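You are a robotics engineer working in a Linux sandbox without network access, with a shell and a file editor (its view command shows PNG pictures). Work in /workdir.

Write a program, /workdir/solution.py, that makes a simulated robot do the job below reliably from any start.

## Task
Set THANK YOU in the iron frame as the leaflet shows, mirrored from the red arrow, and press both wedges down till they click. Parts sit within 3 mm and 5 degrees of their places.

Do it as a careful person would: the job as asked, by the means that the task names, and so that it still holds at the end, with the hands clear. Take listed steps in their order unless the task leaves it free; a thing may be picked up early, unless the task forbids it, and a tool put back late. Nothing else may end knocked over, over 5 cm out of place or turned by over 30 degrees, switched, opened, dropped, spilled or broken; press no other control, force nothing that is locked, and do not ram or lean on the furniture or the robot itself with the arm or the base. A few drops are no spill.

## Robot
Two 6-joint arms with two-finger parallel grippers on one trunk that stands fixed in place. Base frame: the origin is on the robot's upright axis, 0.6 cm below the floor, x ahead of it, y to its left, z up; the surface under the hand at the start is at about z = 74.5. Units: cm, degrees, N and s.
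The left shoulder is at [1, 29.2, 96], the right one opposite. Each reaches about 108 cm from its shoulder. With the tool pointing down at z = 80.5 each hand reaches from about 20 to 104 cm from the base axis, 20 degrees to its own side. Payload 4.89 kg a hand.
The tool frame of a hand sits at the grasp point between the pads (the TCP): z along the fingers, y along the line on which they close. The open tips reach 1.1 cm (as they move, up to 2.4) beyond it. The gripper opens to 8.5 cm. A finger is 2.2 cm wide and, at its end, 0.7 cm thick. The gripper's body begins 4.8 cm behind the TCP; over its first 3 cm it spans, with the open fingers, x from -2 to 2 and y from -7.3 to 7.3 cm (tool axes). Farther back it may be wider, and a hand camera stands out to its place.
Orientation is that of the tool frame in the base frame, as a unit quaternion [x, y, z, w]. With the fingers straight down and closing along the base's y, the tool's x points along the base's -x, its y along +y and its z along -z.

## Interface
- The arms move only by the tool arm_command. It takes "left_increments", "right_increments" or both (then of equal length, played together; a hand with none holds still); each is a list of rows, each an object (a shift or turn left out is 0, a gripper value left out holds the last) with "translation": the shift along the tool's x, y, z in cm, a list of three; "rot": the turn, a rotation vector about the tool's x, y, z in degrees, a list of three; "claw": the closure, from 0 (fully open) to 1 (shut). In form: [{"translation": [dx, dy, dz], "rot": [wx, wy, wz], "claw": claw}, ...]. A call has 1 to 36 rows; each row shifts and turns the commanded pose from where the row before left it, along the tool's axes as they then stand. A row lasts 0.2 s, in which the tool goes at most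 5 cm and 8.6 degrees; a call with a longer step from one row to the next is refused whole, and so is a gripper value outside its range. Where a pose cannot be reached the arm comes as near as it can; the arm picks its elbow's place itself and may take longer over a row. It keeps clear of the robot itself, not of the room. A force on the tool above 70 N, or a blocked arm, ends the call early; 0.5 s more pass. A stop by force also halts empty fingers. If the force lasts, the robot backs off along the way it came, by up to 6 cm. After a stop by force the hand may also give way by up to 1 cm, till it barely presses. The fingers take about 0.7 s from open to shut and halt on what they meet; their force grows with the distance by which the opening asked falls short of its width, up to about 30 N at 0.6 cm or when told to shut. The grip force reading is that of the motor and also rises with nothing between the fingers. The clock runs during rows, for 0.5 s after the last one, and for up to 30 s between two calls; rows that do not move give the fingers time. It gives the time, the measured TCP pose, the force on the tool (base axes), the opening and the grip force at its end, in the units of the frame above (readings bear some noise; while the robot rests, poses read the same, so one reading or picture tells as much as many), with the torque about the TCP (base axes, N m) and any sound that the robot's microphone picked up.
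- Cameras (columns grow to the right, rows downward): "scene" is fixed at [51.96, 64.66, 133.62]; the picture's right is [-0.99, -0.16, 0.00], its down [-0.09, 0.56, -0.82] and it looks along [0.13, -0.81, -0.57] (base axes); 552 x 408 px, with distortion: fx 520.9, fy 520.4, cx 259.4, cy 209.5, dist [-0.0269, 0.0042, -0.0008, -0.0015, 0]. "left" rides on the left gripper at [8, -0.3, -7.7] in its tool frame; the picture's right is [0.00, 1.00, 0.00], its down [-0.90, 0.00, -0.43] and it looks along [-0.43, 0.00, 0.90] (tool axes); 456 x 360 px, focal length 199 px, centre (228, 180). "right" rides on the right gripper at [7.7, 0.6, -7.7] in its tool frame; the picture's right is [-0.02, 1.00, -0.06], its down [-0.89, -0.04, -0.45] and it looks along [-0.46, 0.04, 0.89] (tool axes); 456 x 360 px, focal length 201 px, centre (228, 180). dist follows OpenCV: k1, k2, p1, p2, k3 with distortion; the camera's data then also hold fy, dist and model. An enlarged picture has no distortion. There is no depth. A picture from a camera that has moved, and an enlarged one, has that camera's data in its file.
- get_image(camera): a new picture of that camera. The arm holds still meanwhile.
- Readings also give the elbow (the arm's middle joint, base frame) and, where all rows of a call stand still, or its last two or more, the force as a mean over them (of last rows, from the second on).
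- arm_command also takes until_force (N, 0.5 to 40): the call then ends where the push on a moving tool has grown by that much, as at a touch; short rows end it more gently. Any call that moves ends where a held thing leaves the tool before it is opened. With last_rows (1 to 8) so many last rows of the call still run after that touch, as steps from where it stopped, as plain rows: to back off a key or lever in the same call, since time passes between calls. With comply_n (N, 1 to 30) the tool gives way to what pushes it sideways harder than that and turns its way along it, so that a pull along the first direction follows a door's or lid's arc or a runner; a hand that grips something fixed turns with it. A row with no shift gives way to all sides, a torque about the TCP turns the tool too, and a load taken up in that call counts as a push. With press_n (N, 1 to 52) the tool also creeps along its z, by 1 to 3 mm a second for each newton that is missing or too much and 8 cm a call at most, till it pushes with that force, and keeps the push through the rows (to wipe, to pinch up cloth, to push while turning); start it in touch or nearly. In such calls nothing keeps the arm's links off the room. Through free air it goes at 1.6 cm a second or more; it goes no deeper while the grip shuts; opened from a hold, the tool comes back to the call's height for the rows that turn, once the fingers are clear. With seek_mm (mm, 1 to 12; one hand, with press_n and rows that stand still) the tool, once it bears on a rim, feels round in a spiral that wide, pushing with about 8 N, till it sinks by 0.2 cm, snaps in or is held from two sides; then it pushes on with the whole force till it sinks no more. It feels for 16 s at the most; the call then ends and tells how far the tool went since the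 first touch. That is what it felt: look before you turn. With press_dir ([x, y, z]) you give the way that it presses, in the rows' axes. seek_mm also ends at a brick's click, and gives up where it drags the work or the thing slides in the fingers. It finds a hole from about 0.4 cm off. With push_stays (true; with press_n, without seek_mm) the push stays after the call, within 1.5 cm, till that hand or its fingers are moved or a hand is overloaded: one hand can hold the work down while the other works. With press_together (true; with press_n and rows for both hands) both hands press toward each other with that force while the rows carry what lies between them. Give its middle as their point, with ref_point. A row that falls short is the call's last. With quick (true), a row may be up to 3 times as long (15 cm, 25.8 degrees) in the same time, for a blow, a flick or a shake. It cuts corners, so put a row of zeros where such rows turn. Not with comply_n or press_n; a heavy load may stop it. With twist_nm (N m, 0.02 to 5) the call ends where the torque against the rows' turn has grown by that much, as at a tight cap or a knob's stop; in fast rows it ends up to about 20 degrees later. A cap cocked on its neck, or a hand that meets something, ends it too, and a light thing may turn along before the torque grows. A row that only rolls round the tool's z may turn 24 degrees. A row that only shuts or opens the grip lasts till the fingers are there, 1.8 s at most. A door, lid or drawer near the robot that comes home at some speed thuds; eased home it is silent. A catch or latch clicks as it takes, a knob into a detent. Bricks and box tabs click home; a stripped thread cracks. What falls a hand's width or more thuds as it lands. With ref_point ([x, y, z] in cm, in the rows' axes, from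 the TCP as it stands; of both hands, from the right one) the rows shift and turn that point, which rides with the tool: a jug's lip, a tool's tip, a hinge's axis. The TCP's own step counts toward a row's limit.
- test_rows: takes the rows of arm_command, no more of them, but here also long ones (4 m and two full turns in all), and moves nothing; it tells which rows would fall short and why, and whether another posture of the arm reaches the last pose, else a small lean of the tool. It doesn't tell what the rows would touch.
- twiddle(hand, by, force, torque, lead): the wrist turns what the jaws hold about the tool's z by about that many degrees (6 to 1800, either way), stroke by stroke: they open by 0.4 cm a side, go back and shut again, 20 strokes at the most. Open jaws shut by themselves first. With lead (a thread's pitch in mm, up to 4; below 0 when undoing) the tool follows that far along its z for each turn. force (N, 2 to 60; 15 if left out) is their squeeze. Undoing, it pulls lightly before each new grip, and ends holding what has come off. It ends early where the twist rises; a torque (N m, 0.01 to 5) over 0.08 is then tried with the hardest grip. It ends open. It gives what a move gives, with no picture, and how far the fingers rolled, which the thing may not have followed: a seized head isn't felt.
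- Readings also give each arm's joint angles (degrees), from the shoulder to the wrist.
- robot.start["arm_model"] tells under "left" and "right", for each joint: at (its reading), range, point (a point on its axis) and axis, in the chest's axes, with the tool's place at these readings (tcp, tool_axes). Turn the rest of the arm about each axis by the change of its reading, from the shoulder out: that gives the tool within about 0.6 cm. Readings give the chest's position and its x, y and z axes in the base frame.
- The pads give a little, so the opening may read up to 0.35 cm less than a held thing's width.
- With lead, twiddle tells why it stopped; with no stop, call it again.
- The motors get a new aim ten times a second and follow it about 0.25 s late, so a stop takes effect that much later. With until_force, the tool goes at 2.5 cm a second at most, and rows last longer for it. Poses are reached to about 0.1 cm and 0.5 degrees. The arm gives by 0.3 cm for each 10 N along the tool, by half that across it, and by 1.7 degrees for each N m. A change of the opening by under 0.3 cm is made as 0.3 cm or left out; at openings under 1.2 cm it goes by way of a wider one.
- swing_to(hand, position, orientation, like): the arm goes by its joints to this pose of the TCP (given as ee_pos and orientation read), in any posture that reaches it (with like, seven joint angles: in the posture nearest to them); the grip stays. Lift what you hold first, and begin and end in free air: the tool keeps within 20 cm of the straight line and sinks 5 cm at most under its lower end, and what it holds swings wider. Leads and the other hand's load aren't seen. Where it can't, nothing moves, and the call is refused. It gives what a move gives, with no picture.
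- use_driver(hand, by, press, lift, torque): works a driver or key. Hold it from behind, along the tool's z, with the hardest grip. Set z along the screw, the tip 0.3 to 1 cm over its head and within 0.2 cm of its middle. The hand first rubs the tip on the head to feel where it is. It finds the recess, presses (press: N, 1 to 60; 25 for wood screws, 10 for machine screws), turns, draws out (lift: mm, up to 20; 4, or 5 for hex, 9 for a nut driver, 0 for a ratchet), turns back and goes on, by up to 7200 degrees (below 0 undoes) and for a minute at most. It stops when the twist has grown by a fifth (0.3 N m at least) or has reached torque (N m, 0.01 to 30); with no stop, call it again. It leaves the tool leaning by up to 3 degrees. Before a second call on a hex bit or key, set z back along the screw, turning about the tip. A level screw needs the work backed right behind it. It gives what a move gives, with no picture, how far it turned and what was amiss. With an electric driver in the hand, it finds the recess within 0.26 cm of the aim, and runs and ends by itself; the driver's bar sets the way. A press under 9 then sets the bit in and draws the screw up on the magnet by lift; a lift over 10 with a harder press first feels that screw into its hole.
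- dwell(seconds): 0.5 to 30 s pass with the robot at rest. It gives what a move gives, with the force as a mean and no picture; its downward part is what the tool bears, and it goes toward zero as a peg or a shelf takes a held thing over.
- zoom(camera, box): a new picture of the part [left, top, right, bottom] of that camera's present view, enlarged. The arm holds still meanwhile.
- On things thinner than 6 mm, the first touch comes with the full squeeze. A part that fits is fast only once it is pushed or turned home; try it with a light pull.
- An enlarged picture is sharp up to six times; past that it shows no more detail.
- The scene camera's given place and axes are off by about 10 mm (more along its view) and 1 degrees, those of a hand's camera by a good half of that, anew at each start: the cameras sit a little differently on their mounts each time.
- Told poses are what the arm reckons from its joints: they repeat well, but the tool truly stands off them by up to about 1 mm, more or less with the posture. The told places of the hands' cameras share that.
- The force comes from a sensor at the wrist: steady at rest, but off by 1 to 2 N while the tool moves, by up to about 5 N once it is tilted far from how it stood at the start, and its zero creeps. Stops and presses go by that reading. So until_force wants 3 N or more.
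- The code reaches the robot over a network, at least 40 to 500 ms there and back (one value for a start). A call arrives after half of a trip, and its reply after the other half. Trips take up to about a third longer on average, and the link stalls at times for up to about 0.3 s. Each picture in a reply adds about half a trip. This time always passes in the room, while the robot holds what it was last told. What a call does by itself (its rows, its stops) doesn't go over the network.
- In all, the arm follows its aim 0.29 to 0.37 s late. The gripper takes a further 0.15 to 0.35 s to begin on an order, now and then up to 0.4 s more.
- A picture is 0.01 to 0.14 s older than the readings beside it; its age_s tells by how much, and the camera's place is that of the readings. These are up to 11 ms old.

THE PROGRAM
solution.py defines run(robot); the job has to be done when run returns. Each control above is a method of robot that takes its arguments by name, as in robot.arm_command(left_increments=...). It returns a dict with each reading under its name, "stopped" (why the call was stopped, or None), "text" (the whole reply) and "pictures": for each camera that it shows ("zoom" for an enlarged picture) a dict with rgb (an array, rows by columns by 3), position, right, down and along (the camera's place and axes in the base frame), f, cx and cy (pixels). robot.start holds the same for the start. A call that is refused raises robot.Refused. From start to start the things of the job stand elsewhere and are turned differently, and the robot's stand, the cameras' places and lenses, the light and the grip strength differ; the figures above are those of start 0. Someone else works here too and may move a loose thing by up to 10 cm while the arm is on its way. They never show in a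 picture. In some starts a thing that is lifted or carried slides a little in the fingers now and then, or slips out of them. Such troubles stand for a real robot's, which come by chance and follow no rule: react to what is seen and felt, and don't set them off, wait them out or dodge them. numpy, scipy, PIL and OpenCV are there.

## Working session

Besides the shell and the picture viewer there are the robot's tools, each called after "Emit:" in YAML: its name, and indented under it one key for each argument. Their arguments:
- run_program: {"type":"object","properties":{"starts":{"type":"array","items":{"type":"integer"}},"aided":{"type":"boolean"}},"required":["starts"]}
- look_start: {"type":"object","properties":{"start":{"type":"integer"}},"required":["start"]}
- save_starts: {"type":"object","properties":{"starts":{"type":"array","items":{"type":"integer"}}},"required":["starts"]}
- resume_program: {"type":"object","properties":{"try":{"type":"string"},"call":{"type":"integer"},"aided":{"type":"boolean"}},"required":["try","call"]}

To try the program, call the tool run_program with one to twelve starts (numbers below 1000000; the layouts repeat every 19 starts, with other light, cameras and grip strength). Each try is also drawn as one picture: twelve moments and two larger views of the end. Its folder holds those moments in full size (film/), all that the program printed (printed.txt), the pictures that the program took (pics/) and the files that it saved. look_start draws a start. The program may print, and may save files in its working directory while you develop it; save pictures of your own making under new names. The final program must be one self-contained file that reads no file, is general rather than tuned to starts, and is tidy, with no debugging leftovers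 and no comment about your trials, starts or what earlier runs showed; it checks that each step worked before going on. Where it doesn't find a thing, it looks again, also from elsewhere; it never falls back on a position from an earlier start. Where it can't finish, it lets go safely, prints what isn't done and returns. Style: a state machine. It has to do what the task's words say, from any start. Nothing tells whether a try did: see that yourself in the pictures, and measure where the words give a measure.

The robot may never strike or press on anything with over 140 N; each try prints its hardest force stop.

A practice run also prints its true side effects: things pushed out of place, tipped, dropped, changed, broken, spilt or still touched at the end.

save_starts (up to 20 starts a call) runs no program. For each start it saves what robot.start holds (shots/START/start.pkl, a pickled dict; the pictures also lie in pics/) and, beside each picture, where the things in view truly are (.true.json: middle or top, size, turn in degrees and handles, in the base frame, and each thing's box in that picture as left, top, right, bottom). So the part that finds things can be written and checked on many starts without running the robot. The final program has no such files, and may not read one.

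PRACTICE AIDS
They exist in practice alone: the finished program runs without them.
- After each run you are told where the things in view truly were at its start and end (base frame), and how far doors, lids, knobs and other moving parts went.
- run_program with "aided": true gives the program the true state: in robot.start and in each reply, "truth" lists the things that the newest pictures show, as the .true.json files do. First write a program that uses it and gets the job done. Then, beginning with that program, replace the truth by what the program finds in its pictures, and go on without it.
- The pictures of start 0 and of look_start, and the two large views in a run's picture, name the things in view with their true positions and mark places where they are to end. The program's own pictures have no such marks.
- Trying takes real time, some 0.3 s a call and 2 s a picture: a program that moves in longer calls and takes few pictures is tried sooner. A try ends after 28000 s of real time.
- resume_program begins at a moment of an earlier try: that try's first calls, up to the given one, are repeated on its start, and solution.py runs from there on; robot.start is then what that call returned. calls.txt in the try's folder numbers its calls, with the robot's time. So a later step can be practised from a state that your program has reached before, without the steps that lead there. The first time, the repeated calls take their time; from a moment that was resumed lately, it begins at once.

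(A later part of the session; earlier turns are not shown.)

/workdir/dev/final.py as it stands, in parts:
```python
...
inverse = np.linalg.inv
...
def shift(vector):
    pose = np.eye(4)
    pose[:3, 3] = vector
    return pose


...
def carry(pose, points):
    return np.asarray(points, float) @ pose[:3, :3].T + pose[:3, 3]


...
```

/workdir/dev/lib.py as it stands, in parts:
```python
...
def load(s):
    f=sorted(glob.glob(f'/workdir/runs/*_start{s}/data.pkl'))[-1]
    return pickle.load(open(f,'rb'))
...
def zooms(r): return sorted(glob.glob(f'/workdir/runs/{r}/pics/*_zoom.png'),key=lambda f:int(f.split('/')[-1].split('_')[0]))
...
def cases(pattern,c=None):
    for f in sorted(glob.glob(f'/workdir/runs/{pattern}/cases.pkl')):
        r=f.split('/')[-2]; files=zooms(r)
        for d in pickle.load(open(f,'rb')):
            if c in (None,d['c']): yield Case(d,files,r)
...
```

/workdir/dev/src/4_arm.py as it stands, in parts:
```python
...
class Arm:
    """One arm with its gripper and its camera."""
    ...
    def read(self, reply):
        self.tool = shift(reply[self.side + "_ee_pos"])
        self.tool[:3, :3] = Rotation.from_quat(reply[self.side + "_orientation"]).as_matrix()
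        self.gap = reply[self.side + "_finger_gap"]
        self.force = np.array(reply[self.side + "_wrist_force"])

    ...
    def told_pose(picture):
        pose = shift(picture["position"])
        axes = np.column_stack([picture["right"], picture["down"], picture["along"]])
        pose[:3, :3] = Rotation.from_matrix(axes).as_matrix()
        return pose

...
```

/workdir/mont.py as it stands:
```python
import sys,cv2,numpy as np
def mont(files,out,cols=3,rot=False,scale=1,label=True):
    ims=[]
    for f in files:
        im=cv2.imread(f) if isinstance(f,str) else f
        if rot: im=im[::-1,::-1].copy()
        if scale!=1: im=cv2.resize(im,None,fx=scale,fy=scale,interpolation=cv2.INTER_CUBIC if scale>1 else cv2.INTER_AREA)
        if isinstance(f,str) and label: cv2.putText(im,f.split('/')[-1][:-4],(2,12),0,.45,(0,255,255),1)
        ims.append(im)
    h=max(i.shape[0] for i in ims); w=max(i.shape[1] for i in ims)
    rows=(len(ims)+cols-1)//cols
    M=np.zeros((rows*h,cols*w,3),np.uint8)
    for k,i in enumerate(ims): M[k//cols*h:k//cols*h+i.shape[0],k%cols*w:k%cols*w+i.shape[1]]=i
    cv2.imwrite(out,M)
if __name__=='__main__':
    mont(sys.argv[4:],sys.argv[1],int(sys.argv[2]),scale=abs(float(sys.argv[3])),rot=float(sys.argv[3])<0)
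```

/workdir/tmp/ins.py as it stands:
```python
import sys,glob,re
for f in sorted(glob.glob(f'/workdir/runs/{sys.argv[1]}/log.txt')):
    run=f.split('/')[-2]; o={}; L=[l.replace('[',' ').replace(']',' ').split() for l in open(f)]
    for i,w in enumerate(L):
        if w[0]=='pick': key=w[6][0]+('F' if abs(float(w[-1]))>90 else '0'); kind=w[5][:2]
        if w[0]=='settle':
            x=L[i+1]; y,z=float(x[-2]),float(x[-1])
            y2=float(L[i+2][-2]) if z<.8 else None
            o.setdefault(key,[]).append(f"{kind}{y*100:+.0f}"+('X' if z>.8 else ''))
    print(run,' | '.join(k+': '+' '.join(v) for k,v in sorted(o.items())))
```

Emit:
run_program:
  starts: [5,11,13,14,15,16,17,18]

```text
start 5: the program ran to its end; ended at 908 s after 414 calls; force stops 0; side effects: none; picture: runs/017_start5/film.png
truly, at the start (base frame, cm): letter t block middle [35.7, -68.8, 75.0], turned -60.0 degrees; letter h block middle [39.3, -63.2, 75.0], turned 5.0 degrees; letter a block middle [52.0, -15.8, 75.0], turned 122.0 degrees; letter n block middle [51.3, -60.9, 75.0], turned -53.0 degrees; letter k block middle [72.8, -24.7, 75.0], turned 127.0 degrees; letter y block middle [33.4, -61.4, 75.0], turned 12.0 degrees; letter o block middle [55.6, -55.1, 75.0], turned 158.0 degrees; letter u block middle [58.3, -14.0, 75.0], turned 56.0 degrees; sprig block middle [72.4, -17.1, 75.0], turned 24.0 degrees; brass wedge middle [34.5, -35.4, 74.0], turned -55.0 degrees; brass wedge middle [34.7, -50.2, 74.9], turned 88.0 degrees; letter e block middle [43.5, -53.2, 74.9], turned -123.0 degrees; iron type frame middle [51.5, -39.8, 74.6], turned -121.0 degrees; green project board middle [51.1, -39.5, 73.5], turned -121.0 degrees; letter l block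 middle [65.9, -30.2, 75.0], turned -116.0 degrees
truly, at the end (base frame, cm): letter t block middle [50.4, -47.0, 75.5], turned -121.0 degrees; letter h block middle [51.6, -44.8, 75.5], turned -121.0 degrees; letter a block middle [53.1, -42.3, 75.5], turned -121.0 degrees; letter n block middle [54.7, -39.6, 75.5], turned -121.0 degrees; letter k block middle [56.3, -37.1, 75.5], turned -121.0 degrees; letter y block middle [45.8, -44.2, 75.5], turned -121.0 degrees; letter o block middle [47.3, -41.6, 75.5], turned -121.0 degrees; letter u block middle [48.9, -38.9, 75.5], turned -121.0 degrees; sprig block middle [51.0, -35.4, 75.5], turned -121.0 degrees; brass wedge middle [52.9, -32.3, 75.4], turned -122.0 degrees; brass wedge middle [57.5, -35.1, 75.4], turned -121.0 degrees; letter e block middle [43.5, -53.2, 74.9], turned -123.0 degrees; iron type frame middle [51.5, -39.8, 74.6], turned -121.0 degrees; green project board middle [51.1, -39.5, 73.5], turned -121.0 degrees
Setback in pick: the Y does not lie as it did
Setback in bring: the wedge cannot be put in as it is held
THANK YOU is set, and both wedges have clicked.

start 11: the program ran to its end; ended at 806 s after 365 calls; force stops 0; side effects: none; picture: runs/017_start11/film.png
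truly, at the start (base frame, cm): letter t block middle [61.0, 10.8, 75.2], turned 110.0 degrees; letter h block middle [75.8, -24.4, 75.2], turned -47.0 degrees; letter a block middle [64.1, 22.6, 75.2], turned 101.0 degrees; letter n block middle [74.0, 30.0, 75.2], turned 99.0 degrees; letter k block middle [83.9, 7.9, 75.2], turned 156.0 degrees; letter y block middle [61.6, -3.5, 75.2], turned -172.0 degrees; letter o block middle [85.6, -27.5, 75.2], turned -82.0 degrees; letter u block middle [85.1, 17.8, 75.2], turned 89.0 degrees; sprig block middle [65.4, 35.7, 75.2], turned -155.0 degrees; brass wedge middle [85.2, -15.3, 75.1], turned -34.0 degrees; brass wedge middle [65.1, -20.0, 75.1], turned 58.0 degrees; letter l block middle [79.9, 21.2, 75.3], turned -81.0 degrees; letter e block middle [74.8, -11.4, 75.1], turned -88.0 degrees; iron type frame middle [73.6, 4.6, 74.8], turned -86.0 degrees; green project board middle [73.2, 4.6, 73.7], turned -86.0 degrees
truly, at the end (base frame, cm): letter t block middle [76.9, -2.2, 75.7], turned -86.0 degrees; letter h block middle [76.7, 0.4, 75.7], turned -86.0 degrees; letter a block middle [76.5, 3.4, 75.7], turned -86.0 degrees; letter n block middle [76.2, 6.6, 75.7], turned 94.0 degrees; letter k block middle [76.0, 9.5, 75.7], turned -86.0 degrees; letter y block middle [71.5, -2.4, 75.7], turned -86.0 degrees; letter o block middle [71.2, 0.5, 75.7], turned 94.0 degrees; letter u block middle [71.0, 3.7, 75.7], turned -86.0 degrees; sprig block middle [70.7, 7.8, 75.7], turned -86.0 degrees; brass wedge middle [70.4, 11.5, 75.6], turned -86.0 degrees; brass wedge middle [75.8, 11.9, 75.6], turned 93.0 degrees
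THANK YOU is set, and both wedges have clicked.

start 13: the program ran to its end; ended at 789 s after 422 calls; force stops 0; side effects: none; picture: runs/017_start13/film.png
truly, at the start (base frame, cm): letter t block middle [48.3, -8.9, 75.2], turned -115.0 degrees; letter h block middle [72.5, -6.3, 75.2], turned -45.0 degrees; letter a block middle [65.7, 42.7, 75.2], turned -164.0 degrees; letter n block middle [58.1, 28.6, 75.2], turned -159.0 degrees; letter k block middle [74.3, 16.7, 74.9], turned 63.0 degrees; letter y block middle [57.8, 48.0, 75.2], turned 56.0 degrees; letter o block middle [75.4, 4.7, 74.9], turned 58.0 degrees; letter u block middle [71.2, 31.0, 75.2], turned 142.0 degrees; sprig block middle [42.6, 28.3, 75.2], turned -101.0 degrees; brass wedge middle [52.3, -16.4, 75.1], turned 164.0 degrees; brass wedge middle [58.0, -8.0, 75.1], turned -142.0 degrees; letter e block middle [60.0, -3.0, 75.2], turned -88.0 degrees; letter l block middle [65.4, 30.2, 75.1], turned -81.0 degrees; iron type frame middle [58.8, 13.3, 74.8], turned -86.0 degrees; green project board middle [58.3, 13.2, 73.6], turned -86.0 degrees; greeting leaflet middle [88.1, 15.4, 86.5], turned -86.0 degrees
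truly, at the end (base frame, cm): letter t block middle [62.3, 6.0, 75.8], turned -86.0 degrees; letter h block middle [62.1, 8.8, 75.8], turned 94.0 degrees; letter a block middle [61.9, 12.0, 75.8], turned -86.0 degrees; letter n block middle [61.6, 15.4, 75.8], turned 94.0 degrees; letter k block middle [61.4, 18.6, 75.8], turned -86.0 degrees; letter y block middle [56.4, 5.7, 75.8], turned -86.0 degrees; letter o block middle [56.2, 8.9, 75.8], turned 94.0 degrees; letter u block middle [56.0, 12.3, 75.8], turned -86.0 degrees; sprig block middle [55.7, 16.7, 75.8], turned -86.0 degrees; brass wedge middle [55.4, 20.7, 75.6], turned 93.0 degrees; brass wedge middle [61.2, 21.1, 75.6], turned 95.0 degrees; beech feed block middle [51.7, 86.4, 75.9], turned -79.0 degrees
Setback in check_seat: the O does not seem to sit in its place
Setback in check_seat: the sprig does not seem to sit in its place
THANK YOU is set, and both wedges have clicked.

start 14: the program ran to its end; ended at 791 s after 356 calls; force stops 0; side effects: none; picture: runs/017_start14/film.png
truly, at the start (base frame, cm): letter t block middle [86.0, 0.5, 76.4], turned -157.0 degrees; letter h block middle [88.7, -16.9, 76.4], turned 48.0 degrees; letter a block middle [80.1, -31.6, 76.3], turned -41.0 degrees; letter n block middle [93.2, -23.9, 76.4], turned 151.0 degrees; letter k block middle [56.5, 32.0, 76.4], turned 129.0 degrees; letter y block middle [66.9, -14.5, 76.4], turned -13.0 degrees; letter o block middle [62.5, 14.3, 76.4], turned -160.0 degrees; letter u block middle [54.0, 13.5, 76.1], turned 59.0 degrees; sprig block middle [61.3, 3.8, 76.4], turned 104.0 degrees; brass wedge middle [71.4, -20.4, 76.3], turned 153.0 degrees; brass wedge middle [74.1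, -34.7, 75.6], turned 85.0 degrees; letter l block middle [77.7, 19.2, 76.3], turned -71.0 degrees; iron type frame middle [73.8, 2.3, 76.1], turned -76.0 degrees; green project board middle [73.3, 2.2, 74.8], turned -76.0 degrees; letter e block middle [77.4, -12.8, 76.4], turned -78.0 degrees
truly, at the end (base frame, cm): letter t block middle [78.5, -4.4, 77.0], turned -77.0 degrees; letter h block middle [77.9, -1.6, 77.0], turned -77.0 degrees; letter a block middle [77.0, 1.6, 77.0], turned -77.0 degrees; letter n block middle [76.3, 5.0, 77.0], turned 103.0 degrees; letter k block middle [75.5, 8.1, 77.0], turned -77.0 degrees; letter y block middle [72.7, -5.6, 77.0], turned -76.0 degrees; letter o block middle [71.9, -2.5, 77.0], turned 104.0 degrees; letter u block middle [71.1, 0.8, 77.0], turned -76.0 degrees; sprig block middle [70.1, 5.2, 77.0], turned -76.0 degrees; brass wedge middle [74.9, 10.6, 76.9], turned 103.0 degrees; brass wedge middle [69.1, 9.2, 76.9], turned -76.0 degrees; beech feed block middle [51.1, 77.2, 76.9], turned -73.0 degrees
THANK YOU is set, and both wedges have clicked.

start 15: the program ran to its end; ended at 781 s after 370 calls; force stops 0; side effects: none; picture: runs/017_start15/film.png
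truly, at the start (base frame, cm): letter t block middle [46.3, -8.7, 75.3], turned -134.0 degrees; letter h block middle [44.0, 29.7, 75.3], turned 111.0 degrees; letter a block middle [74.5, -25.1, 75.3], turned 68.0 degrees; letter n block middle [72.4, 15.9, 75.6], turned 65.0 degrees; letter k block middle [45.5, 16.2, 75.5], turned -124.0 degrees; letter y block middle [75.6, 27.2, 74.8], turned 108.0 degrees; letter o block middle [71.3, -4.9, 75.6], turned -99.0 degrees; letter u block middle [48.0, 21.4, 75.6], turned 157.0 degrees; sprig block middle [47.8, 37.1, 75.6], turned -139.0 degrees; brass wedge middle [53.0, -17.1, 75.5], turned -9.0 degrees; brass wedge middle [77.0, -12.5, 75.1], turned -53.0 degrees; letter e block middle [61.6, -6.5, 75.6], turned -89.0 degrees; letter l block middle [67.4, 24.9, 75.6], turned -82.0 degrees; iron type frame middle [60.8, 9.1, 75.2], turned -87.0 degrees; green project board middle [60.3, 9.0, 74.0], turned -87.0 degrees
truly, at the end (base frame, cm): letter t block middle [63.9, 2.1, 76.1], turned -87.0 degrees; letter h block middle [63.9, 4.8, 76.1], turned -87.0 degrees; letter a block middle [63.6, 7.8, 76.1], turned -87.0 degrees; letter n block middle [63.5, 11.0, 76.1], turned -87.0 degrees; letter k block middle [63.3, 14.1, 76.1], turned -87.0 degrees; letter y block middle [58.4, 2.0, 76.1], turned -87.0 degrees; letter o block middle [58.2, 5.0, 76.1], turned 93.0 degrees; letter u block middle [58.1, 8.2, 76.1], turned -87.0 degrees; sprig block middle [57.9, 12.4, 76.1], turned -87.0 degrees; brass wedge middle [63.3, 16.5, 76.0], turned -87.0 degrees; brass wedge middle [57.7, 16.2, 76.0], turned -86.0 degrees
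THANK YOU is set, and both wedges have clicked.

start 16: the program ran to its end; ended at 780 s after 410 calls; force stops 0; side effects: none; picture: runs/017_start16/film.png
truly, at the start (base frame, cm): letter t block middle [93.8, -12.1, 76.2], turned 59.0 degrees; letter h block middle [84.9, 46.6, 76.6], turned 137.0 degrees; letter a block middle [62.6, -6.3, 76.5], turned 140.0 degrees; letter n block middle [58.7, 42.6, 76.4], turned -50.0 degrees; letter k block middle [79.3, -20.2, 76.3], turned -146.0 degrees; letter y block middle [59.2, 32.7, 76.3], turned 157.0 degrees; letter o block middle [87.2, 13.6, 76.6], turned 120.0 degrees; letter u block middle [76.9, 51.6, 76.4], turned -55.0 degrees; sprig block middle [64.2, 18.8, 76.6], turned -166.0 degrees; brass wedge middle [86.5, 19.2, 76.5], turned 89.0 degrees; brass wedge middle [86.4, -5.3, 76.5], turned 145.0 degrees; letter e block middle [77.3, 0.0, 76.6], turned -88.0 degrees; iron type frame middle [76.3, 15.8, 76.2], turned -86.0 degrees; green project board middle [75.8, 15.8, 75.0], turned -86.0 degrees
truly, at the end (base frame, cm): letter t block middle [79.3, 9.1, 77.1], turned -87.0 degrees; letter h block middle [79.3, 11.8, 77.1], turned 93.0 degrees; letter a block middle [79.1, 14.8, 77.1], turned -87.0 degrees; letter n block middle [78.9, 18.1, 77.1], turned -87.0 degrees; letter k block middle [78.7, 21.1, 77.1], turned -87.0 degrees; letter y block middle [73.8, 8.9, 77.1], turned -87.0 degrees; letter o block middle [73.7, 11.9, 77.1], turned 93.0 degrees; letter u block middle [73.5, 15.1, 77.1], turned -87.0 degrees; sprig block middle [73.2, 19.3, 77.1], turned -87.0 degrees; brass wedge middle [78.6, 23.5, 77.0], turned 93.0 degrees; brass wedge middle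 [73.0, 23.2, 77.1], turned 91.0 degrees
Setback in pick: the wedge does not lie as it did
THANK YOU is set, and both wedges have clicked.

start 17: the program ran to its end; ended at 765 s after 376 calls; force stops 0; side effects: none; picture: runs/017_start17/film.png
truly, at the start (base frame, cm): letter t block middle [67.0, -43.7, 76.7], turned -49.0 degrees; letter h block middle [58.8, -24.7, 76.7], turned -21.0 degrees; letter a block middle [56.8, -18.6, 76.7], turned 19.0 degrees; letter n block middle [72.8, 20.7, 75.9], turned 114.0 degrees; letter k block middle [83.4, -6.3, 76.7], turned -140.0 degrees; letter y block middle [73.5, -38.2, 76.7], turned -81.0 degrees; letter o block middle [84.6, 0.4, 76.7], turned -68.0 degrees; letter u block middle [81.4, 10.5, 76.7], turned -43.0 degrees; sprig block middle [62.4, 16.2, 76.7], turned -159.0 degrees; brass wedge middle [80.1, -41.3, 76.6], turned 4.0 degrees; brass wedge middle [52.8, -46.0, 76.6], turned 84.0 degrees; letter e block middle [68.0, -31.5, 76.6], turned -100.0 degrees; letter l block middle [79.9, -1.7, 76.6], turned -93.0 degrees; iron type frame middle [70.1, -16.0, 76.3], turned -98.0 degrees; green project board middle [69.6, -16.0, 75.1], turned -98.0 degrees
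truly, at the end (base frame, cm): letter t block middle [72.1, -23.9, 77.2], turned -98.0 degrees; letter h block middle [72.4, -21.1, 77.2], turned -98.0 degrees; letter a block middle [72.9, -17.9, 77.2], turned -98.0 degrees; letter n block middle [73.4, -14.5, 77.2], turned 82.0 degrees; letter k block middle [73.8, -11.3, 77.2], turned -98.0 degrees; letter y block middle [66.3, -22.9, 77.2], turned -98.0 degrees; letter o block middle [66.7, -19.8, 77.2], turned -98.0 degrees; letter u block middle [67.1, -16.4, 77.2], turned -98.0 degrees; sprig block middle [67.8, -11.9, 77.2], turned -98.0 degrees; brass wedge middle [68.3, -8.0, 77.1], turned -97.0 degrees; brass wedge middle [74.2, -8.8, 77.1], turned -99.0 degrees
THANK YOU is set, and both wedges have clicked.

start 18: the program ran to its end; ended at 838 s after 386 calls; force stops 0; side effects: none; picture: runs/017_start18/film.png
truly, at the start (base frame, cm): letter t block middle [53.7, -37.6, 75.7], turned 111.0 degrees; letter h block middle [91.3, -5.3, 75.4], turned 12.0 degrees; letter a block middle [52.0, -45.3, 75.7], turned 103.0 degrees; letter n block middle [77.7, -58.4, 75.7], turned -95.0 degrees; letter k block middle [63.4, -1.3, 75.7], turned -47.0 degrees; letter y block middle [74.5, 8.7, 75.7], turned -99.0 degrees; letter o block middle [63.9, -46.7, 75.7], turned 7.0 degrees; letter u block middle [59.3, -53.7, 75.7], turned -51.0 degrees; sprig block middle [60.1, -14.3, 75.7], turned -54.0 degrees; brass wedge middle [85.9, -22.1, 75.6], turned -29.0 degrees; brass wedge middle [80.5, -40.8, 75.6], turned -105.0 degrees; letter e block middle [68.0, -40.4, 75.6], turned -104.0 degrees; letter l block middle [82.5, -9.9, 75.6], turned -97.0 degrees; iron type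 frame middle [71.4, -24.3, 75.3], turned -102.0 degrees
truly, at the end (base frame, cm): letter t block middle [72.6, -32.4, 76.2], turned -101.0 degrees; letter h block middle [73.1, -29.8, 76.2], turned -101.0 degrees; letter a block middle [73.7, -26.8, 76.2], turned -101.0 degrees; letter n block middle [74.3, -23.6, 76.2], turned -101.0 degrees; letter k block middle [74.8, -20.6, 76.2], turned -101.0 degrees; letter y block middle [67.1, -31.2, 76.2], turned -101.0 degrees; letter o block middle [67.8, -28.2, 76.2], turned -101.0 degrees; letter u block middle [68.4, -25.0, 76.2], turned -101.0 degrees; sprig block middle [69.1, -20.8, 76.2], turned -101.0 degrees; brass wedge middle [69.9, -17.1, 76.1], turned -101.0 degrees; brass wedge middle [75.4, -18.2, 76.1], turned 79.0 degrees
Setback in check_seat: the H does not seem to sit in its place
THANK YOU is set, and both wedges have clicked.
```

```bash
cd /workdir; python3 tmp/margins.py '017*' | tail -19; python3 tmp/ins.py '017*'; for r in 13 18; do grep -B14 -A8 "PRINT Setback in check_seat" runs/017_start$r/log.txt | cut -c1-130; done
```

```text
-frameq press 16 med -0.912 -0.828 017s11 112 | -0.834 017s5 128 | -0.836 017s16 122 | -0.86 017s13 124
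-frameq recover 6 med -0.958 -0.805 017s13 107 | -0.925 017s18 62 | -0.928 017s13 91 | -0.958 017s16 106
-frameq survey 8 med -0.987 -0.874 017s11 24 | -0.946 017s14 24 | -0.964 017s18 24 | -0.985 017s16 26
handeye 16 med 0.200 0.47 017s13 | 0.28 017s13 | 0.25 017s15 | 0.23 017s18
mm bring 119 med 0.038 0.723 017s13 U 97 | 0.713 017s13 U 97 | 0.688 017s15 K 72 | 0.541 017s15 K 72
mm check_seat 89 med 0.046 0.142 017s17 wedge 104 | 0.139 017s16 wedge 121 | 0.134 017s16 wedge 115 | 0.087 017s11 K 78
mm inspect 320 med 0.092 0.2 017s11 Y 100 | 0.191 017s11 H 100 | 0.186 017s11 O 100 | 0.185 017s11 H 114
mm pick 99 med 0.047 1.15 017s5 Y 76 | 1.15 017s16 wedge 104 | 0.116 017s17 wedge 100 | 0.096 017s13 wedge 119
mm set_down 8 med 0.034 0.047 017s5 wedge 122 | 0.046 017s16 T 54 | 0.039 017s13 K 72 | 0.035 017s5 wedge 112
recog 108 med 0.046 0.131 017s11 L 36 | 0.131 017s11 L 36 | 0.127 017s11 L 38 | 0.125 017s11 L 39
seat x check_seat 86 med 0.030 0.2 017s16 wedge | 0.17 017s17 wedge | 0.17 017s13 N | 0.16 017s16 wedge
seat x inspect 160 med 0.050 0.14 017s17 K | 0.13 017s5 K | 0.12 017s17 sprig | 0.12 017s15 K
seat x recover 2 med 0.140 0.23 017s13 O | 0.14 017s18 H
seat y check_seat 86 med 0.020 0.09 017s18 sprig | 0.09 017s18 U | 0.07 017s18 K | 0.07 017s17 O
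seat y inspect 160 med 0.030 0.09 017s18 K | 0.08 017s15 T | 0.07 017s5 O | 0.07 017s5 O
seat y recover 2 med 0.010 0.02 017s18 H | 0.01 017s13 O
seat z check_seat 86 med 0.020 0.08 017s14 A | 0.06 017s5 A | 0.06 017s18 A | 0.06 017s16 A
seat z inspect 160 med 0.050 0.09 017s18 N | 0.09 017s18 N | 0.09 017s17 A | 0.09 017s16 A
seat z recover 2 med 0.100 0.11 017s13 O | 0.1 017s18 H
017_start11 l0: T+3 A+5X N+2 U-6 | lF: K+1X sp-1 we+1 | r0: H-1 Y-0 O-8 we-1
017_start13 l0: H-5 N-3 K-1 Y-2 U-5 sp-6 sp+5X we+2 | lF: A+4 O-3 we+5 | r0: T-4
017_start14 l0: K-2 O+2 U-4 sp-3 | lF: T+3 | r0: H+2 Y+2 we-7 | rF: A+1 N+1 we+0
017_start15 l0: H-3 N+1 K-4 Y-2 O+3 sp+6 we+6 | lF: U+6X | r0: T+1 A-4 | rF: we+1
017_start16 l0: T-2 H+5 N-3 K+0 Y+1 O-0 U+1 sp-3 we-0X we-3 | lF: A-1
017_start17 l0: N-0 U-3 | lF: sp+1 | r0: T-4 A-1 K+3 Y+2 we+5 | rF: H+1 O-1 we-3
017_start18 r0: T-3 H+2X N-7 K-2X Y-1 O+1 U-1X sp-0X we+0 we+4 | rF: A+2
017_start5 r0: T+2 H+3 A+2 N-3 Y-5 O+1 U-1 sp+2 we-6 we+1 | rF: K+1
    feel False way 2.59 went 2.68 F [0.6 0.2 0. ] 
[bring] #263 t=504 pic=85 cpu=34
    mismatch measure_grasp O 0.028 q 0.921 pic 86 in frame [11.12 -2.87  4.21]
    grasp change [-0.04  0.05  0.11] [-0.   -0.02  0.43] gap 3.63/3.61
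    frame q 0.881 moved [ 0.01  0.04 -0.01] -0.088 pic 87
[insert] #266 t=506 pic=87 cpu=35
    feel False way 1.60 went 1.60 F [ 0.9  0.4 -0.3] [0.51 0.03 1.35]
    frame q 0.919 moved [ 0.06 -0.03  0.01] -0.136 pic 88
    settle 1 [ 0.03 -0.   -0.03] [0.04 0.23 0.02]
    feel False way 1.17 went 1.13 F [0.6 0.4 2.3] [ 0.55 -0.03  0.31]
    feel True way 0.58 went 0.19 F [ 0.1 -1.4  2.8] [0.35 0.02 0.32]
[check_seat] #274 t=519 pic=88 cpu=35
    mismatch rate O 0.041 q 0.932 pic 89 in frame [ 3.72 -2.89  0.02]
    seated O False [-0.36  0.03  0.02] [-0.    0.    0.87]
PRINT Setback in check_seat: the O does not seem to sit in its place
[recover] #275 t=519 pic=89 cpu=35
    frame q 0.928 moved [0.01 0.02 0.08] 0.200 pic 91
    recognise 2 O 0.017 0.088 [56.15  9.06 75.5 ] tilt 0 pic 95
    seated O True [ 0.23 -0.01 -0.11] [ 0.   -0.    0.44]
[pick] #288 t=540 pic=95 cpu=40 U left 2.465 slot [71.12 30.88 75.01] [-0.45  0.    2.16] [0. 0. 0.]
    mismatch rate U 0.063 q 0.830 pic 96 in frame [-16.89  13.69  -0.57]
    feel False way 2.62 went 2.60 F [0.8 0.1 0.5] 
[bring] #294 t=558 pic=96 cpu=40
--
    feel False way 2.52 went 2.51 F [ 0.8  0.1 -0.1] 
[bring] #312 t=589 pic=101 cpu=42
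    mismatch measure_grasp sprig 0.042 q 0.872 pic 102 in frame [11.02 -3.06  4.17]
    grasp change [ 0.04 -0.13  0.03] [-0.    0.01 -0.1 ] gap 3.59/3.61
    frame q 0.814 moved [-0.11  0.02  0.01] 0.217 pic 103
[insert] #315 t=592 pic=103 cpu=42
    feel False way 1.60 went 1.57 F [ 0.8  0.3 -0.3] [-0.57 -0.05  1.3 ]
    frame q 0.892 moved [-0.09 -0.05 -0.01] -0.218 pic 104
    settle 2 [ 0.04  0.02 -0.04] [-0.11 -0.06 -0.15]
    feel False way 1.21 went 1.17 F [0.3 0.1 0.6] [-0.52 -0.06  0.28]
    feel True way 0.55 went 0.15 F [ 0.4  0.4 -0.5] [-0.38 -0.02  0.3 ]
[check_seat] #324 t=607 pic=104 cpu=42
    mismatch rate sprig 0.043 q 0.896 pic 105 in frame [-4.14 -2.92  0.09]
    seated sprig False [-0.4  -0.    0.09] [-0.    0.    0.05]
PRINT Setback in check_seat: the sprig does not seem to sit in its place
[recover] #325 t=607 pic=105 cpu=42
    frame q 0.805 moved [0.17 0.03 0.09] 0.103 pic 107
    recognise 2 sprig 0.030 0.322 [55.52 17.   75.51] tilt 0 pic 111
    seated sprig False [-0.39 -0.05 -0.1 ] [-0.    0.    0.11]
[pick] #338 t=629 pic=111 cpu=47 sprig left 4.469 slot [55.52 17.   75.51] [-0.    0.    2.46] [0. 0. 0.]
    mismatch rate sprig 0.044 q 0.932 pic 112 in frame [-4.28 -2.97 -0.04]
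    feel False way 2.54 went 2.52 F [ 0.7  0.1 -0.1] 
[bring] #344 t=647 pic=112 cpu=48
    mismatch measure_grasp H 0.030 q 0.876 pic 57 in frame [10.66  2.71  4.19]
    grasp change [-0.06 -0.08  0.05] [-0.   -0.04  0.22] gap 3.43/3.45
    frame q 0.836 moved [-0.  0. -0.] 0.021 pic 58
[insert] #134 t=328 pic=58 cpu=32
    feel False way 1.60 went 1.62 F [0.7 0.3 0.8] [-0.56  0.01  1.31]
    frame q 0.858 moved [ 0.01 -0.03  0.02] -0.076 pic 59
    settle 5 [ 0.02  0.05 -0.02] [-0.05  0.41 -0.35]
    feel True way 1.02 went 0.45 F [0.5 0.4 0.8] [-0.59  0.02  0.92]
      press 6.000 [73.27, -27.85, 78.66] [-0.5, 0.7, 1.3]
      #144 {'stopped': 'stopped in row 2 (right hand): it sank and bears again, or is held from two sides; the commanded 
    feel False way 0.32 went 0.34 F [0.9 0.  0. ] [ 0.05 -0.3   0.4 ]
[check_seat] #148 t=359 pic=59 cpu=32
    mismatch rate H 0.049 q 0.923 pic 60 in frame [4.3  2.51 0.05]
    seated H False [-0.11 -0.28  0.05] [-0.   0.  -1.5]
PRINT Setback in check_seat: the H does not seem to sit in its place
[recover] #149 t=359 pic=60 cpu=32
    frame q 0.925 moved [ 0.17 -0.23  0.03] -0.777 pic 62
    recognise 2 H 0.015 0.214 [ 72.97 -29.27  76.06] tilt 0 pic 66
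    seated H True [-0.14  0.02 -0.1 ] [-0.    0.   -0.68]
[pick] #161 t=384 pic=66 cpu=36 A right 2.125 slot [ 52.04 -45.32  75.52] [ 0.   -0.    2.17] [  -0.   -0. -180.]
    mismatch rate A 0.034 q 0.871 pic 67 in frame [ 24.56 -14.02  -0.58]
    feel False way 2.58 went 2.52 F [-0.1  0.   0.8] 
[bring] #167 t=404 pic=67 cpu=36
```

View /workdir/runs/017_start16/film.png

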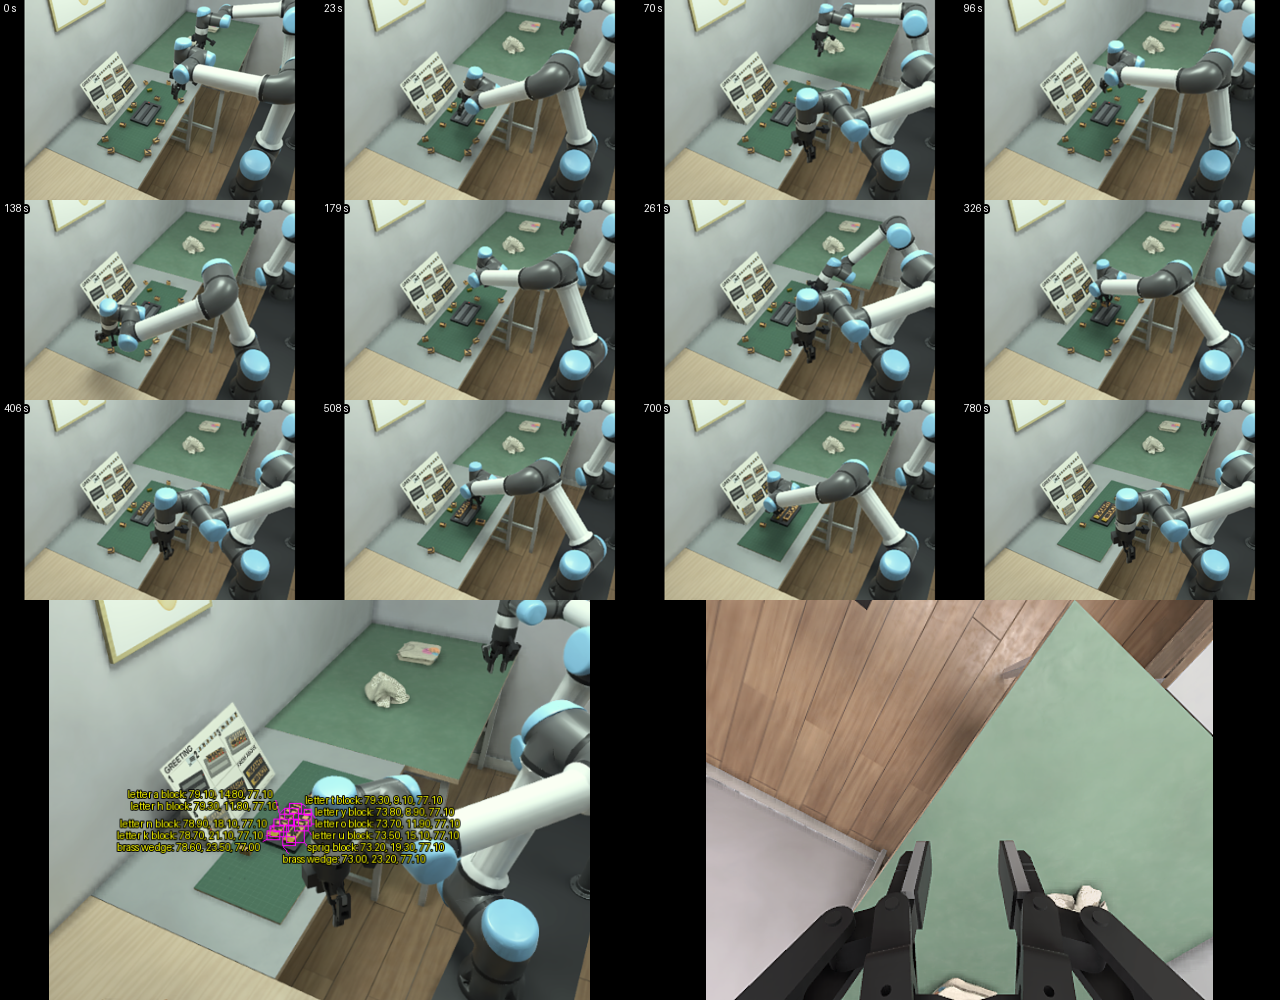

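```bash
cd /workdir && cat > tmp/a.py <<'E'
exec(open('/workdir/dev/lib.py').read())
ims=[]
for run in ('017_start11','017_start13','017_start15','017_start17','017_start18','017_start5'):
    st,calls=pickle.load(open(f'/workdir/runs/{run}/record.pkl','rb'))
    Z=[r['pictures']['zoom'] for n,k,r in calls if n=='zoom']
    B=next(c for c in cases(run) if c.by=='pick').S
    p=Z[18]; rgb=cv2.imread(zooms(run)[18])
    L=B.leaflet; P=L.pose@shift([0,0,4.])
    c=carry(inverse(Arm.told_pose(p))@P,[[-22,15,0],[22,15,0],[22,-15,0],[-22,-15,0]])
    px=p['f']*c[:,:2]/c[:,2:]+(p['cx'],p['cy'])
    H=cv2.getPerspectiveTransform(np.float32(px),np.float32([[0,0],[528,0],[528,360],[0,360]]))
    ims.append(cv2.warpPerspective(rgb,H,(528,360)))
cv2.imwrite('/workdir/tmp/leaf.png',np.vstack([np.hstack(ims[:3]),np.hstack(ims[3:])]))
E
python3 tmp/a.py
```

```text
(no output)
```

View /workdir/tmp/leaf.png

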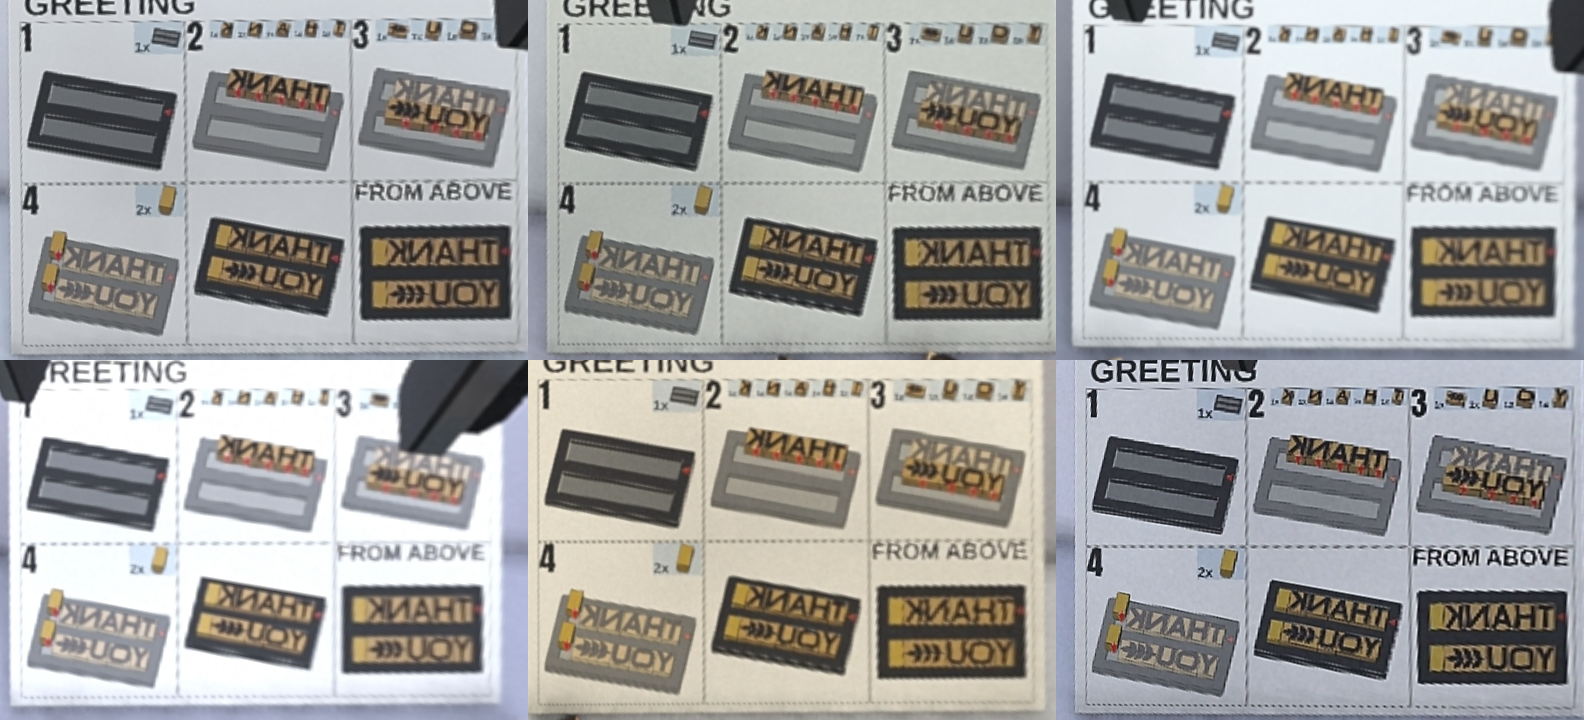

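```bash
cd /workdir && grep -h -B3 -A1 "PRINT Setback" runs/014_start{0,8}/log.txt | cut -c1-170; grep -B6 -A1 "cannot be put" runs/017_start5/log.txt | cut -c1-170; grep -h "grasp change" runs/01[347]*/log.txt | awk '{gsub(/[][]/," "); if ($5>0.2 || $3>0.25 || $3<-0.25) print}' | wc -l;  for f in runs/01[347]*/log.txt; do echo -n "$(grep -h "grasp change" $f | awk '{gsub(/[][]/," "); if ($5>0.2 || $3>0.25 || $3<-0.25) print}' | wc -l) "; done
```

```text
    feel False way 2.70 went 2.74 F [0.8 0.3 0.4] 
[bring] #292 t=631 pic=94 cpu=84
      #293 {'stopped': 'stopped in row 13 (right hand): the held thing left the tool; the commanded pose is now the measu
PRINT Setback in bring: stopped in row 13 (right hand): the held thing left the tool; the commanded pose is now the measured one
[recover] #293 t=634 pic=94 cpu=84
--
    feel False way 2.68 went 2.65 F [0.7 1.3 1.1] 
[bring] #190 t=421 pic=68 cpu=36
      #191 {'stopped': 'stopped in row 6 (right hand): the held thing left the tool; the commanded pose is now the measur
PRINT Setback in bring: stopped in row 6 (right hand): the held thing left the tool; the commanded pose is now the measured one
[recover] #191 t=423 pic=68 cpu=36
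--
    feel False way 2.58 went 2.52 F [-0.2  0.6  0.4] 
[bring] #365 t=799 pic=118 cpu=69
      #366 {'stopped': 'stopped in row 7 (left hand): the held thing left the tool; the commanded pose is now the measure
PRINT Setback in bring: stopped in row 7 (left hand): the held thing left the tool; the commanded pose is now the measured one
[recover] #366 t=801 pic=118 cpu=69
    mismatch rate wedge 0.054 q 0.791 pic 105 in frame [17.59 -9.   -0.55]
    feel False way 2.63 went 2.66 F [ 0.2  0.3 -0.1] 
[bring] #302 t=662 pic=105 cpu=38
    mismatch measure_grasp wedge 0.025 q 0.845 pic 106 in frame [9.97 2.59 4.34]
    grasp change [ 0.1   0.   -0.03] [ 0.    0.03 -0.05] gap 3.28/3.27
    frame q 0.900 moved [ 0.01  0.02 -0.05] 0.139 pic 107
PRINT Setback in bring: the wedge cannot be put in as it is held
[recover] #305 t=669 pic=107 cpu=38
14
3 0 0 0 3 1 0 0 0 0 5 1 1 0 0 0 0 0 0 0 
```

```bash
cd /workdir && cat dev/src/2_vision.py
```

```text
# ------------------------------------------------------------------------------------------------
# Vision

FINE = 0.0  # a search for edges within two pixels only


class View:
    """A picture with its pinhole camera; `seen` is false where something known hides the scene."""

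    def __init__(self, rgb, pose, f, centre, white, seen=None):
        self.rgb, self.pose, self.f, self.centre, self.white = rgb, pose, f, np.array(centre), white
        self.position, self.axes = pose[:3, 3], pose[:3, :3]
        self.seen = np.ones(rgb.shape[:2], np.uint8) if seen is None else seen

    def project(self, points):
        local = (points - self.position) @ self.axes
        return self.f * local[..., :2] / np.maximum(local[..., 2:], 0.5) + self.centre

    def density(self, points):
        """Pixels to the centimetre at these points."""
        return self.f / np.maximum((points - self.position) @ self.axes[:, 2], 0.5)

    def at_level(self, pixels, z):
        """Where the rays through these pixels reach the height z."""
        rays = at_height((np.atleast_2d(pixels) - self.centre) / self.f, 1.0) @ self.axes.T
        return self.position + rays * (z - self.position[2]) / rays[:, 2:]

    def without(self, bodies):
        """The view less what the convex hulls of these sets of points cover."""
        seen = self.seen.copy()
        for points in bodies:
            fill(seen, [hull(self.project(points))], 0)
        return View(self.rgb, self.pose, self.f, self.centre, self.white, seen)

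    def facing(self, plane, half, density):
        """The view resampled to look squarely at a rectangle about the origin of the pose `plane`."""
        pose = placed(plane @ turn(x=180), self.position)
        local = carry(inverse(pose), plane[:3, 3])
        size = np.round(2 * density * np.asarray(half)).astype(int)
        f, centre = density * local[2], (size - 1) / 2 - density * local[:2]
        own, new = (np.array([[k, 0, c[0]], [0, k, c[1]], [0, 0, 1]]) for k, c in
                    ((self.f, self.centre), (f, centre)))
        warp = own @ self.axes.T @ pose[:3, :3] @ inverse(new)
        blurred = cv2.GaussianBlur(self.rgb, (0, 0), max(0.3, 0.3 * self.density(plane[:3, 3]) / density))
        rgb, seen = (cv2.warpPerspective(image, warp, tuple(size), flags=cv2.INTER_LINEAR | cv2.WARP_INVERSE_MAP)
                     for image in (blurred, self.seen))
        return View(rgb, pose, f, centre, self.white, seen)

    @staticmethod
    def pick(image, pixels, interpolation=cv2.INTER_NEAREST):
        grid = pixels.reshape(len(pixels), -1, 2).astype(np.float32)
        return cv2.remap(image, grid, None, interpolation).reshape(pixels.shape[:-1] + image.shape[2:])

    @cached_property
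    def layers(self):
        """Per pixel: how much it looks like wood or brass, how much like the board, its log lightness."""
        red, green, blue = cv2.split(np.log(self.rgb / self.white.astype(np.float32) + 6.0))
        yellow = np.clip((np.minimum(green - blue, 0.7 * (red - blue)) - 0.08) / 0.2, 0, 1)
        glare = np.clip((green - max(green.max(), np.log(200.0)) + 0.14) / 0.07, 0, 1).astype(np.float32)
        yellow = np.maximum(yellow, 0.5 * glare)
        board = np.clip((green - red - 0.05) / 0.12, 0, 1) * (1 - yellow)
        return cv2.merge([yellow, board, (red + green + blue) / 3])

    def find_edges(self, points, normals, rises, reach):
        """How far along the normals (cm) the picture's edges lie, and which of them were found."""
        density = self.density(points)
        span = np.ceil(max(2.0, reach * np.median(density)))
        stride = max(0.5, span / 16)
        steps = np.arange(-span - 2 * stride, span + 2.1 * stride, stride)
        lines = self.project(points)[:, None] + normals[:, None] * steps[:, None]
        rows = np.arange(len(points))
        if reach == FINE:
            profile = self.pick(self.rgb, lines, cv2.INTER_LINEAR)
            contrast = length(profile[:, 4:] - profile[:, :-4]) / 9.0
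        else:
            profile = self.pick(self.layers, lines, cv2.INTER_LINEAR)[rows, :, np.minimum(rises, LIGHT)]
            contrast = (profile[:, 4:] - profile[:, :-4]) / 0.1
        seen = self.pick(self.seen, lines)
        contrast = contrast * seen[:, 4:] * seen[:, :-4]
        steps = steps[2:-2]
        best = np.clip((contrast * (1 - 0.4 * np.abs(steps) / span)).argmax(axis=1), 1, len(steps) - 2)
        before, peak, after = (contrast[rows, best + side] for side in (-1, 0, 1))
        between = 0.5 * (before - after) / np.minimum(before - 2 * peak + after, -1e-6)
        found = (peak > 1.0) & (np.abs(between) < 2.0) & ((rises != PLAIN) | (reach == FINE))
        return (steps[best] + stride * between) / density, found

    def visible_outline(self, thing):
        points, normals, rises = thing.outline(self)
        if len(points) == 0:
            return points, normals, rises
        across = self.project(points)[:, None] + normals[:, None] * np.array([[-3.0], [3.0]])
        keep = self.pick(self.seen, across).all(axis=1)
        return points[keep], normals[keep], rises[keep]


# How far a fit may move a model: x, y, z (cm), turns about them (radians), log scale.
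ANY_POSE = np.array([1.0, 1.0, 1.0, 0.4, 0.4, 0.4, 1e-6])
LEVEL_POSE = np.array([2.0, 2.0, 3.0, 0.02, 0.02, 0.2, 1e-6])
RESTING_POSE = np.array([1.0, 1.0, 0.1, 1e-6, 1e-6, 0.3, 1e-6])
HELD_POSE = np.array([1.0, 0.1, 1.0, 0.002, 0.004, 0.02, 1e-6])  # in the tool's axes
SLID_POSE = np.array([1.0, 0.1, 1.0, 0.002, 0.4, 0.02, 1e-6])
NEARBY_POSE = np.array([0.1, 0.1, 0.05, 0.002, 0.002, 0.02, 1e-6])
ANY_SIZE = np.array([0.0, 0.0, 0.0, 0.0, 0.0, 0.0, 0.1])
FAR_REACHES = (0.6, 0.45, 0.3, 0.2, 0.1, FINE, FINE)
NEAR_REACHES = (0.2, 0.1, FINE, FINE)


def fit(thing, views, reaches, freedom, axes=np.eye(3)):
    """Pulls the model's outline onto the edges in the views, looking as far as each reach in turn."""
    total = np.zeros(7)
    for reach in reaches:
        slopes, misses, tolerances, expected = [], [], [], 0
        for view in views:
            points, normals, rises = view.visible_outline(thing)
            if len(points) == 0:
                continue
            expected += len(points)
            miss, found = view.find_edges(points, normals, rises, reach)
            points, normals = points[found], normals[found]
            rays = (view.project(points) - view.centre) / view.f
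            push = np.column_stack([normals, -(normals * rays).sum(axis=1)]) @ view.axes.T
            arms = points - thing.position
            slopes.append(np.column_stack([push @ axes, np.cross(arms, push) @ axes, (arms * push).sum(axis=1)]))
            misses.append(miss[found])
            tolerances.append(np.maximum(0.03, 1.2 / view.density(points)))
        if sum(map(len, misses)) < 15:
            return type(thing)(thing.kind, thing.pose, thing.scale)
        slopes, misses, tolerances = np.vstack(slopes), np.concatenate(misses), np.concatenate(tolerances)
        noise = np.maximum(reach, tolerances)
        step = np.zeros(7)
        for softness in (1.0, 0.5, 0.3, 0.3):
            weights = 1 / (1 + ((misses - slopes @ step) / (softness * noise)) ** 2) / (2 * noise) ** 2
            step = np.linalg.solve(slopes.T @ (slopes * weights[:, None]) + np.diag(freedom ** -2),
                                   slopes.T @ (misses * weights) - total / freedom ** 2)
        total += step
        pose = placed(turn(*np.degrees(axes @ step[3:6])) @ thing.pose, thing.position + axes @ step[:3])
        thing = thing.moved(pose, thing.scale * np.exp(step[6]))
        thing.quality = np.count_nonzero(np.abs(misses - slopes @ step) < tolerances) / expected
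    return thing


def match_frame(view, centre, reach, yaws, scales):
    """The likeliest frame within `reach` of `centre`: iron with light channels, and green around it."""
    density, size = 3.0, 15.0
    flat = view.facing(shift(centre), np.add(reach, (size, size)), density)
    small = view.facing(shift(centre), (size, size), density)
    board = np.where(flat.seen, flat.layers[..., GREEN], 0.4).astype(np.float32)
    light = flat.layers[..., LIGHT].copy()

    def contrast(image, high, low):
        return cv2.matchTemplate(image, (high / high.sum() - low / low.sum()).astype(np.float32), cv2.TM_CCORR)

    best = None
    for yaw, scale in itertools.product(yaws, scales):
        frame = Frame("frame", shift(centre) @ turn(z=yaw), scale)
        labels = frame.paint(small)
        around = ndimage.binary_dilation(labels, iterations=4) & (labels == 0)
        scores = (contrast(board, around, labels == 1)
                  + 0.3 * np.tanh(contrast(light, labels == 2, labels == 1)))
        _, score, _, (column, row) = cv2.minMaxLoc(scores)
        if best is None or score > best.quality:
            offset = np.array([column - (scores.shape[1] - 1) / 2, (scores.shape[0] - 1) / 2 - row, 0]) / density
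            best = Frame("frame", shift(offset) @ frame.pose, scale, score)
    return best


def fit_frame_afresh(view, guess):
    """Fits the frame where its place and its distance are known to a few centimetres only."""
    yaws = bearing(guess.pose[:3, 0]) + np.array([-4.0, 0.0, 4.0])
    match = match_frame(view, guess.position, 4.5, yaws, guess.scale * np.linspace(0.84, 1.16, 11))
    position = view.position + (match.position - view.position) * guess.scale / match.scale
    return fit(guess.moved(placed(match.pose, position)), [view], (0.8,) + FAR_REACHES, LEVEL_POSE)


def turned_to_arrow(view, frame):
    """The frame, turned so that its model's arrow lies on the red one; None if there is none."""
    options = [frame, frame.moved(frame.pose @ turn(z=180))]
    patch = ARROW + at_height(SQUARE * 0.12, 0.0)
    colours = [view.pick(view.rgb, view.project(option.world(patch))).mean(axis=0) + 6.0 for option in options]
    redness = [np.log(red / green) for red, green, _ in colours]
    return options[int(np.argmax(redness))] if abs(redness[0] - redness[1]) > 0.12 else None


def iron_colour(view, frame):
    """The colour cast that the grey frame has in this view."""
    grey = ndimage.binary_erosion(frame.paint(view) * view.seen, iterations=3) & (view.rgb.max(axis=2) < 240)
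    colour = view.rgb[grey].mean(axis=0)
    return colour / colour.mean()


def solve_hand_eye(sightings, scale_known):
    """The camera's offset and the frame that explain the fits of one frame from several places."""
    marks = at_height(np.vstack([SQUARE * FRAME_HALF, SQUARE * FRAME_HALF / 2]), 0.0)
    first = sightings[0][1]

    def unpack(x):
        pose = shift(first.position + x[6:9]) @ turn(z=bearing(first.pose[:3, 0]) + x[9])
        return shift(x[:3]) @ turn(*x[3:6]), first.moved(pose, first.scale + x[10])

    def misses(x):
        offset, frame = unpack(x)
        points = frame.world(marks)
        return np.array([(view.project(carry(view.pose @ inverse(view.pose @ offset), points))
                          - view.project(seen.world(marks))) / view.density(seen.position)
                         for view, seen in sightings])

    restraint = np.array([0.02] * 6 + [0.0] * 4 + [100.0 * scale_known])
    solution = least_squares(lambda x: np.append(misses(x), restraint * x), np.zeros(11), loss="soft_l1", f_scale=0.02)
    return (*unpack(solution.x), length(misses(solution.x)).mean(axis=1))
```

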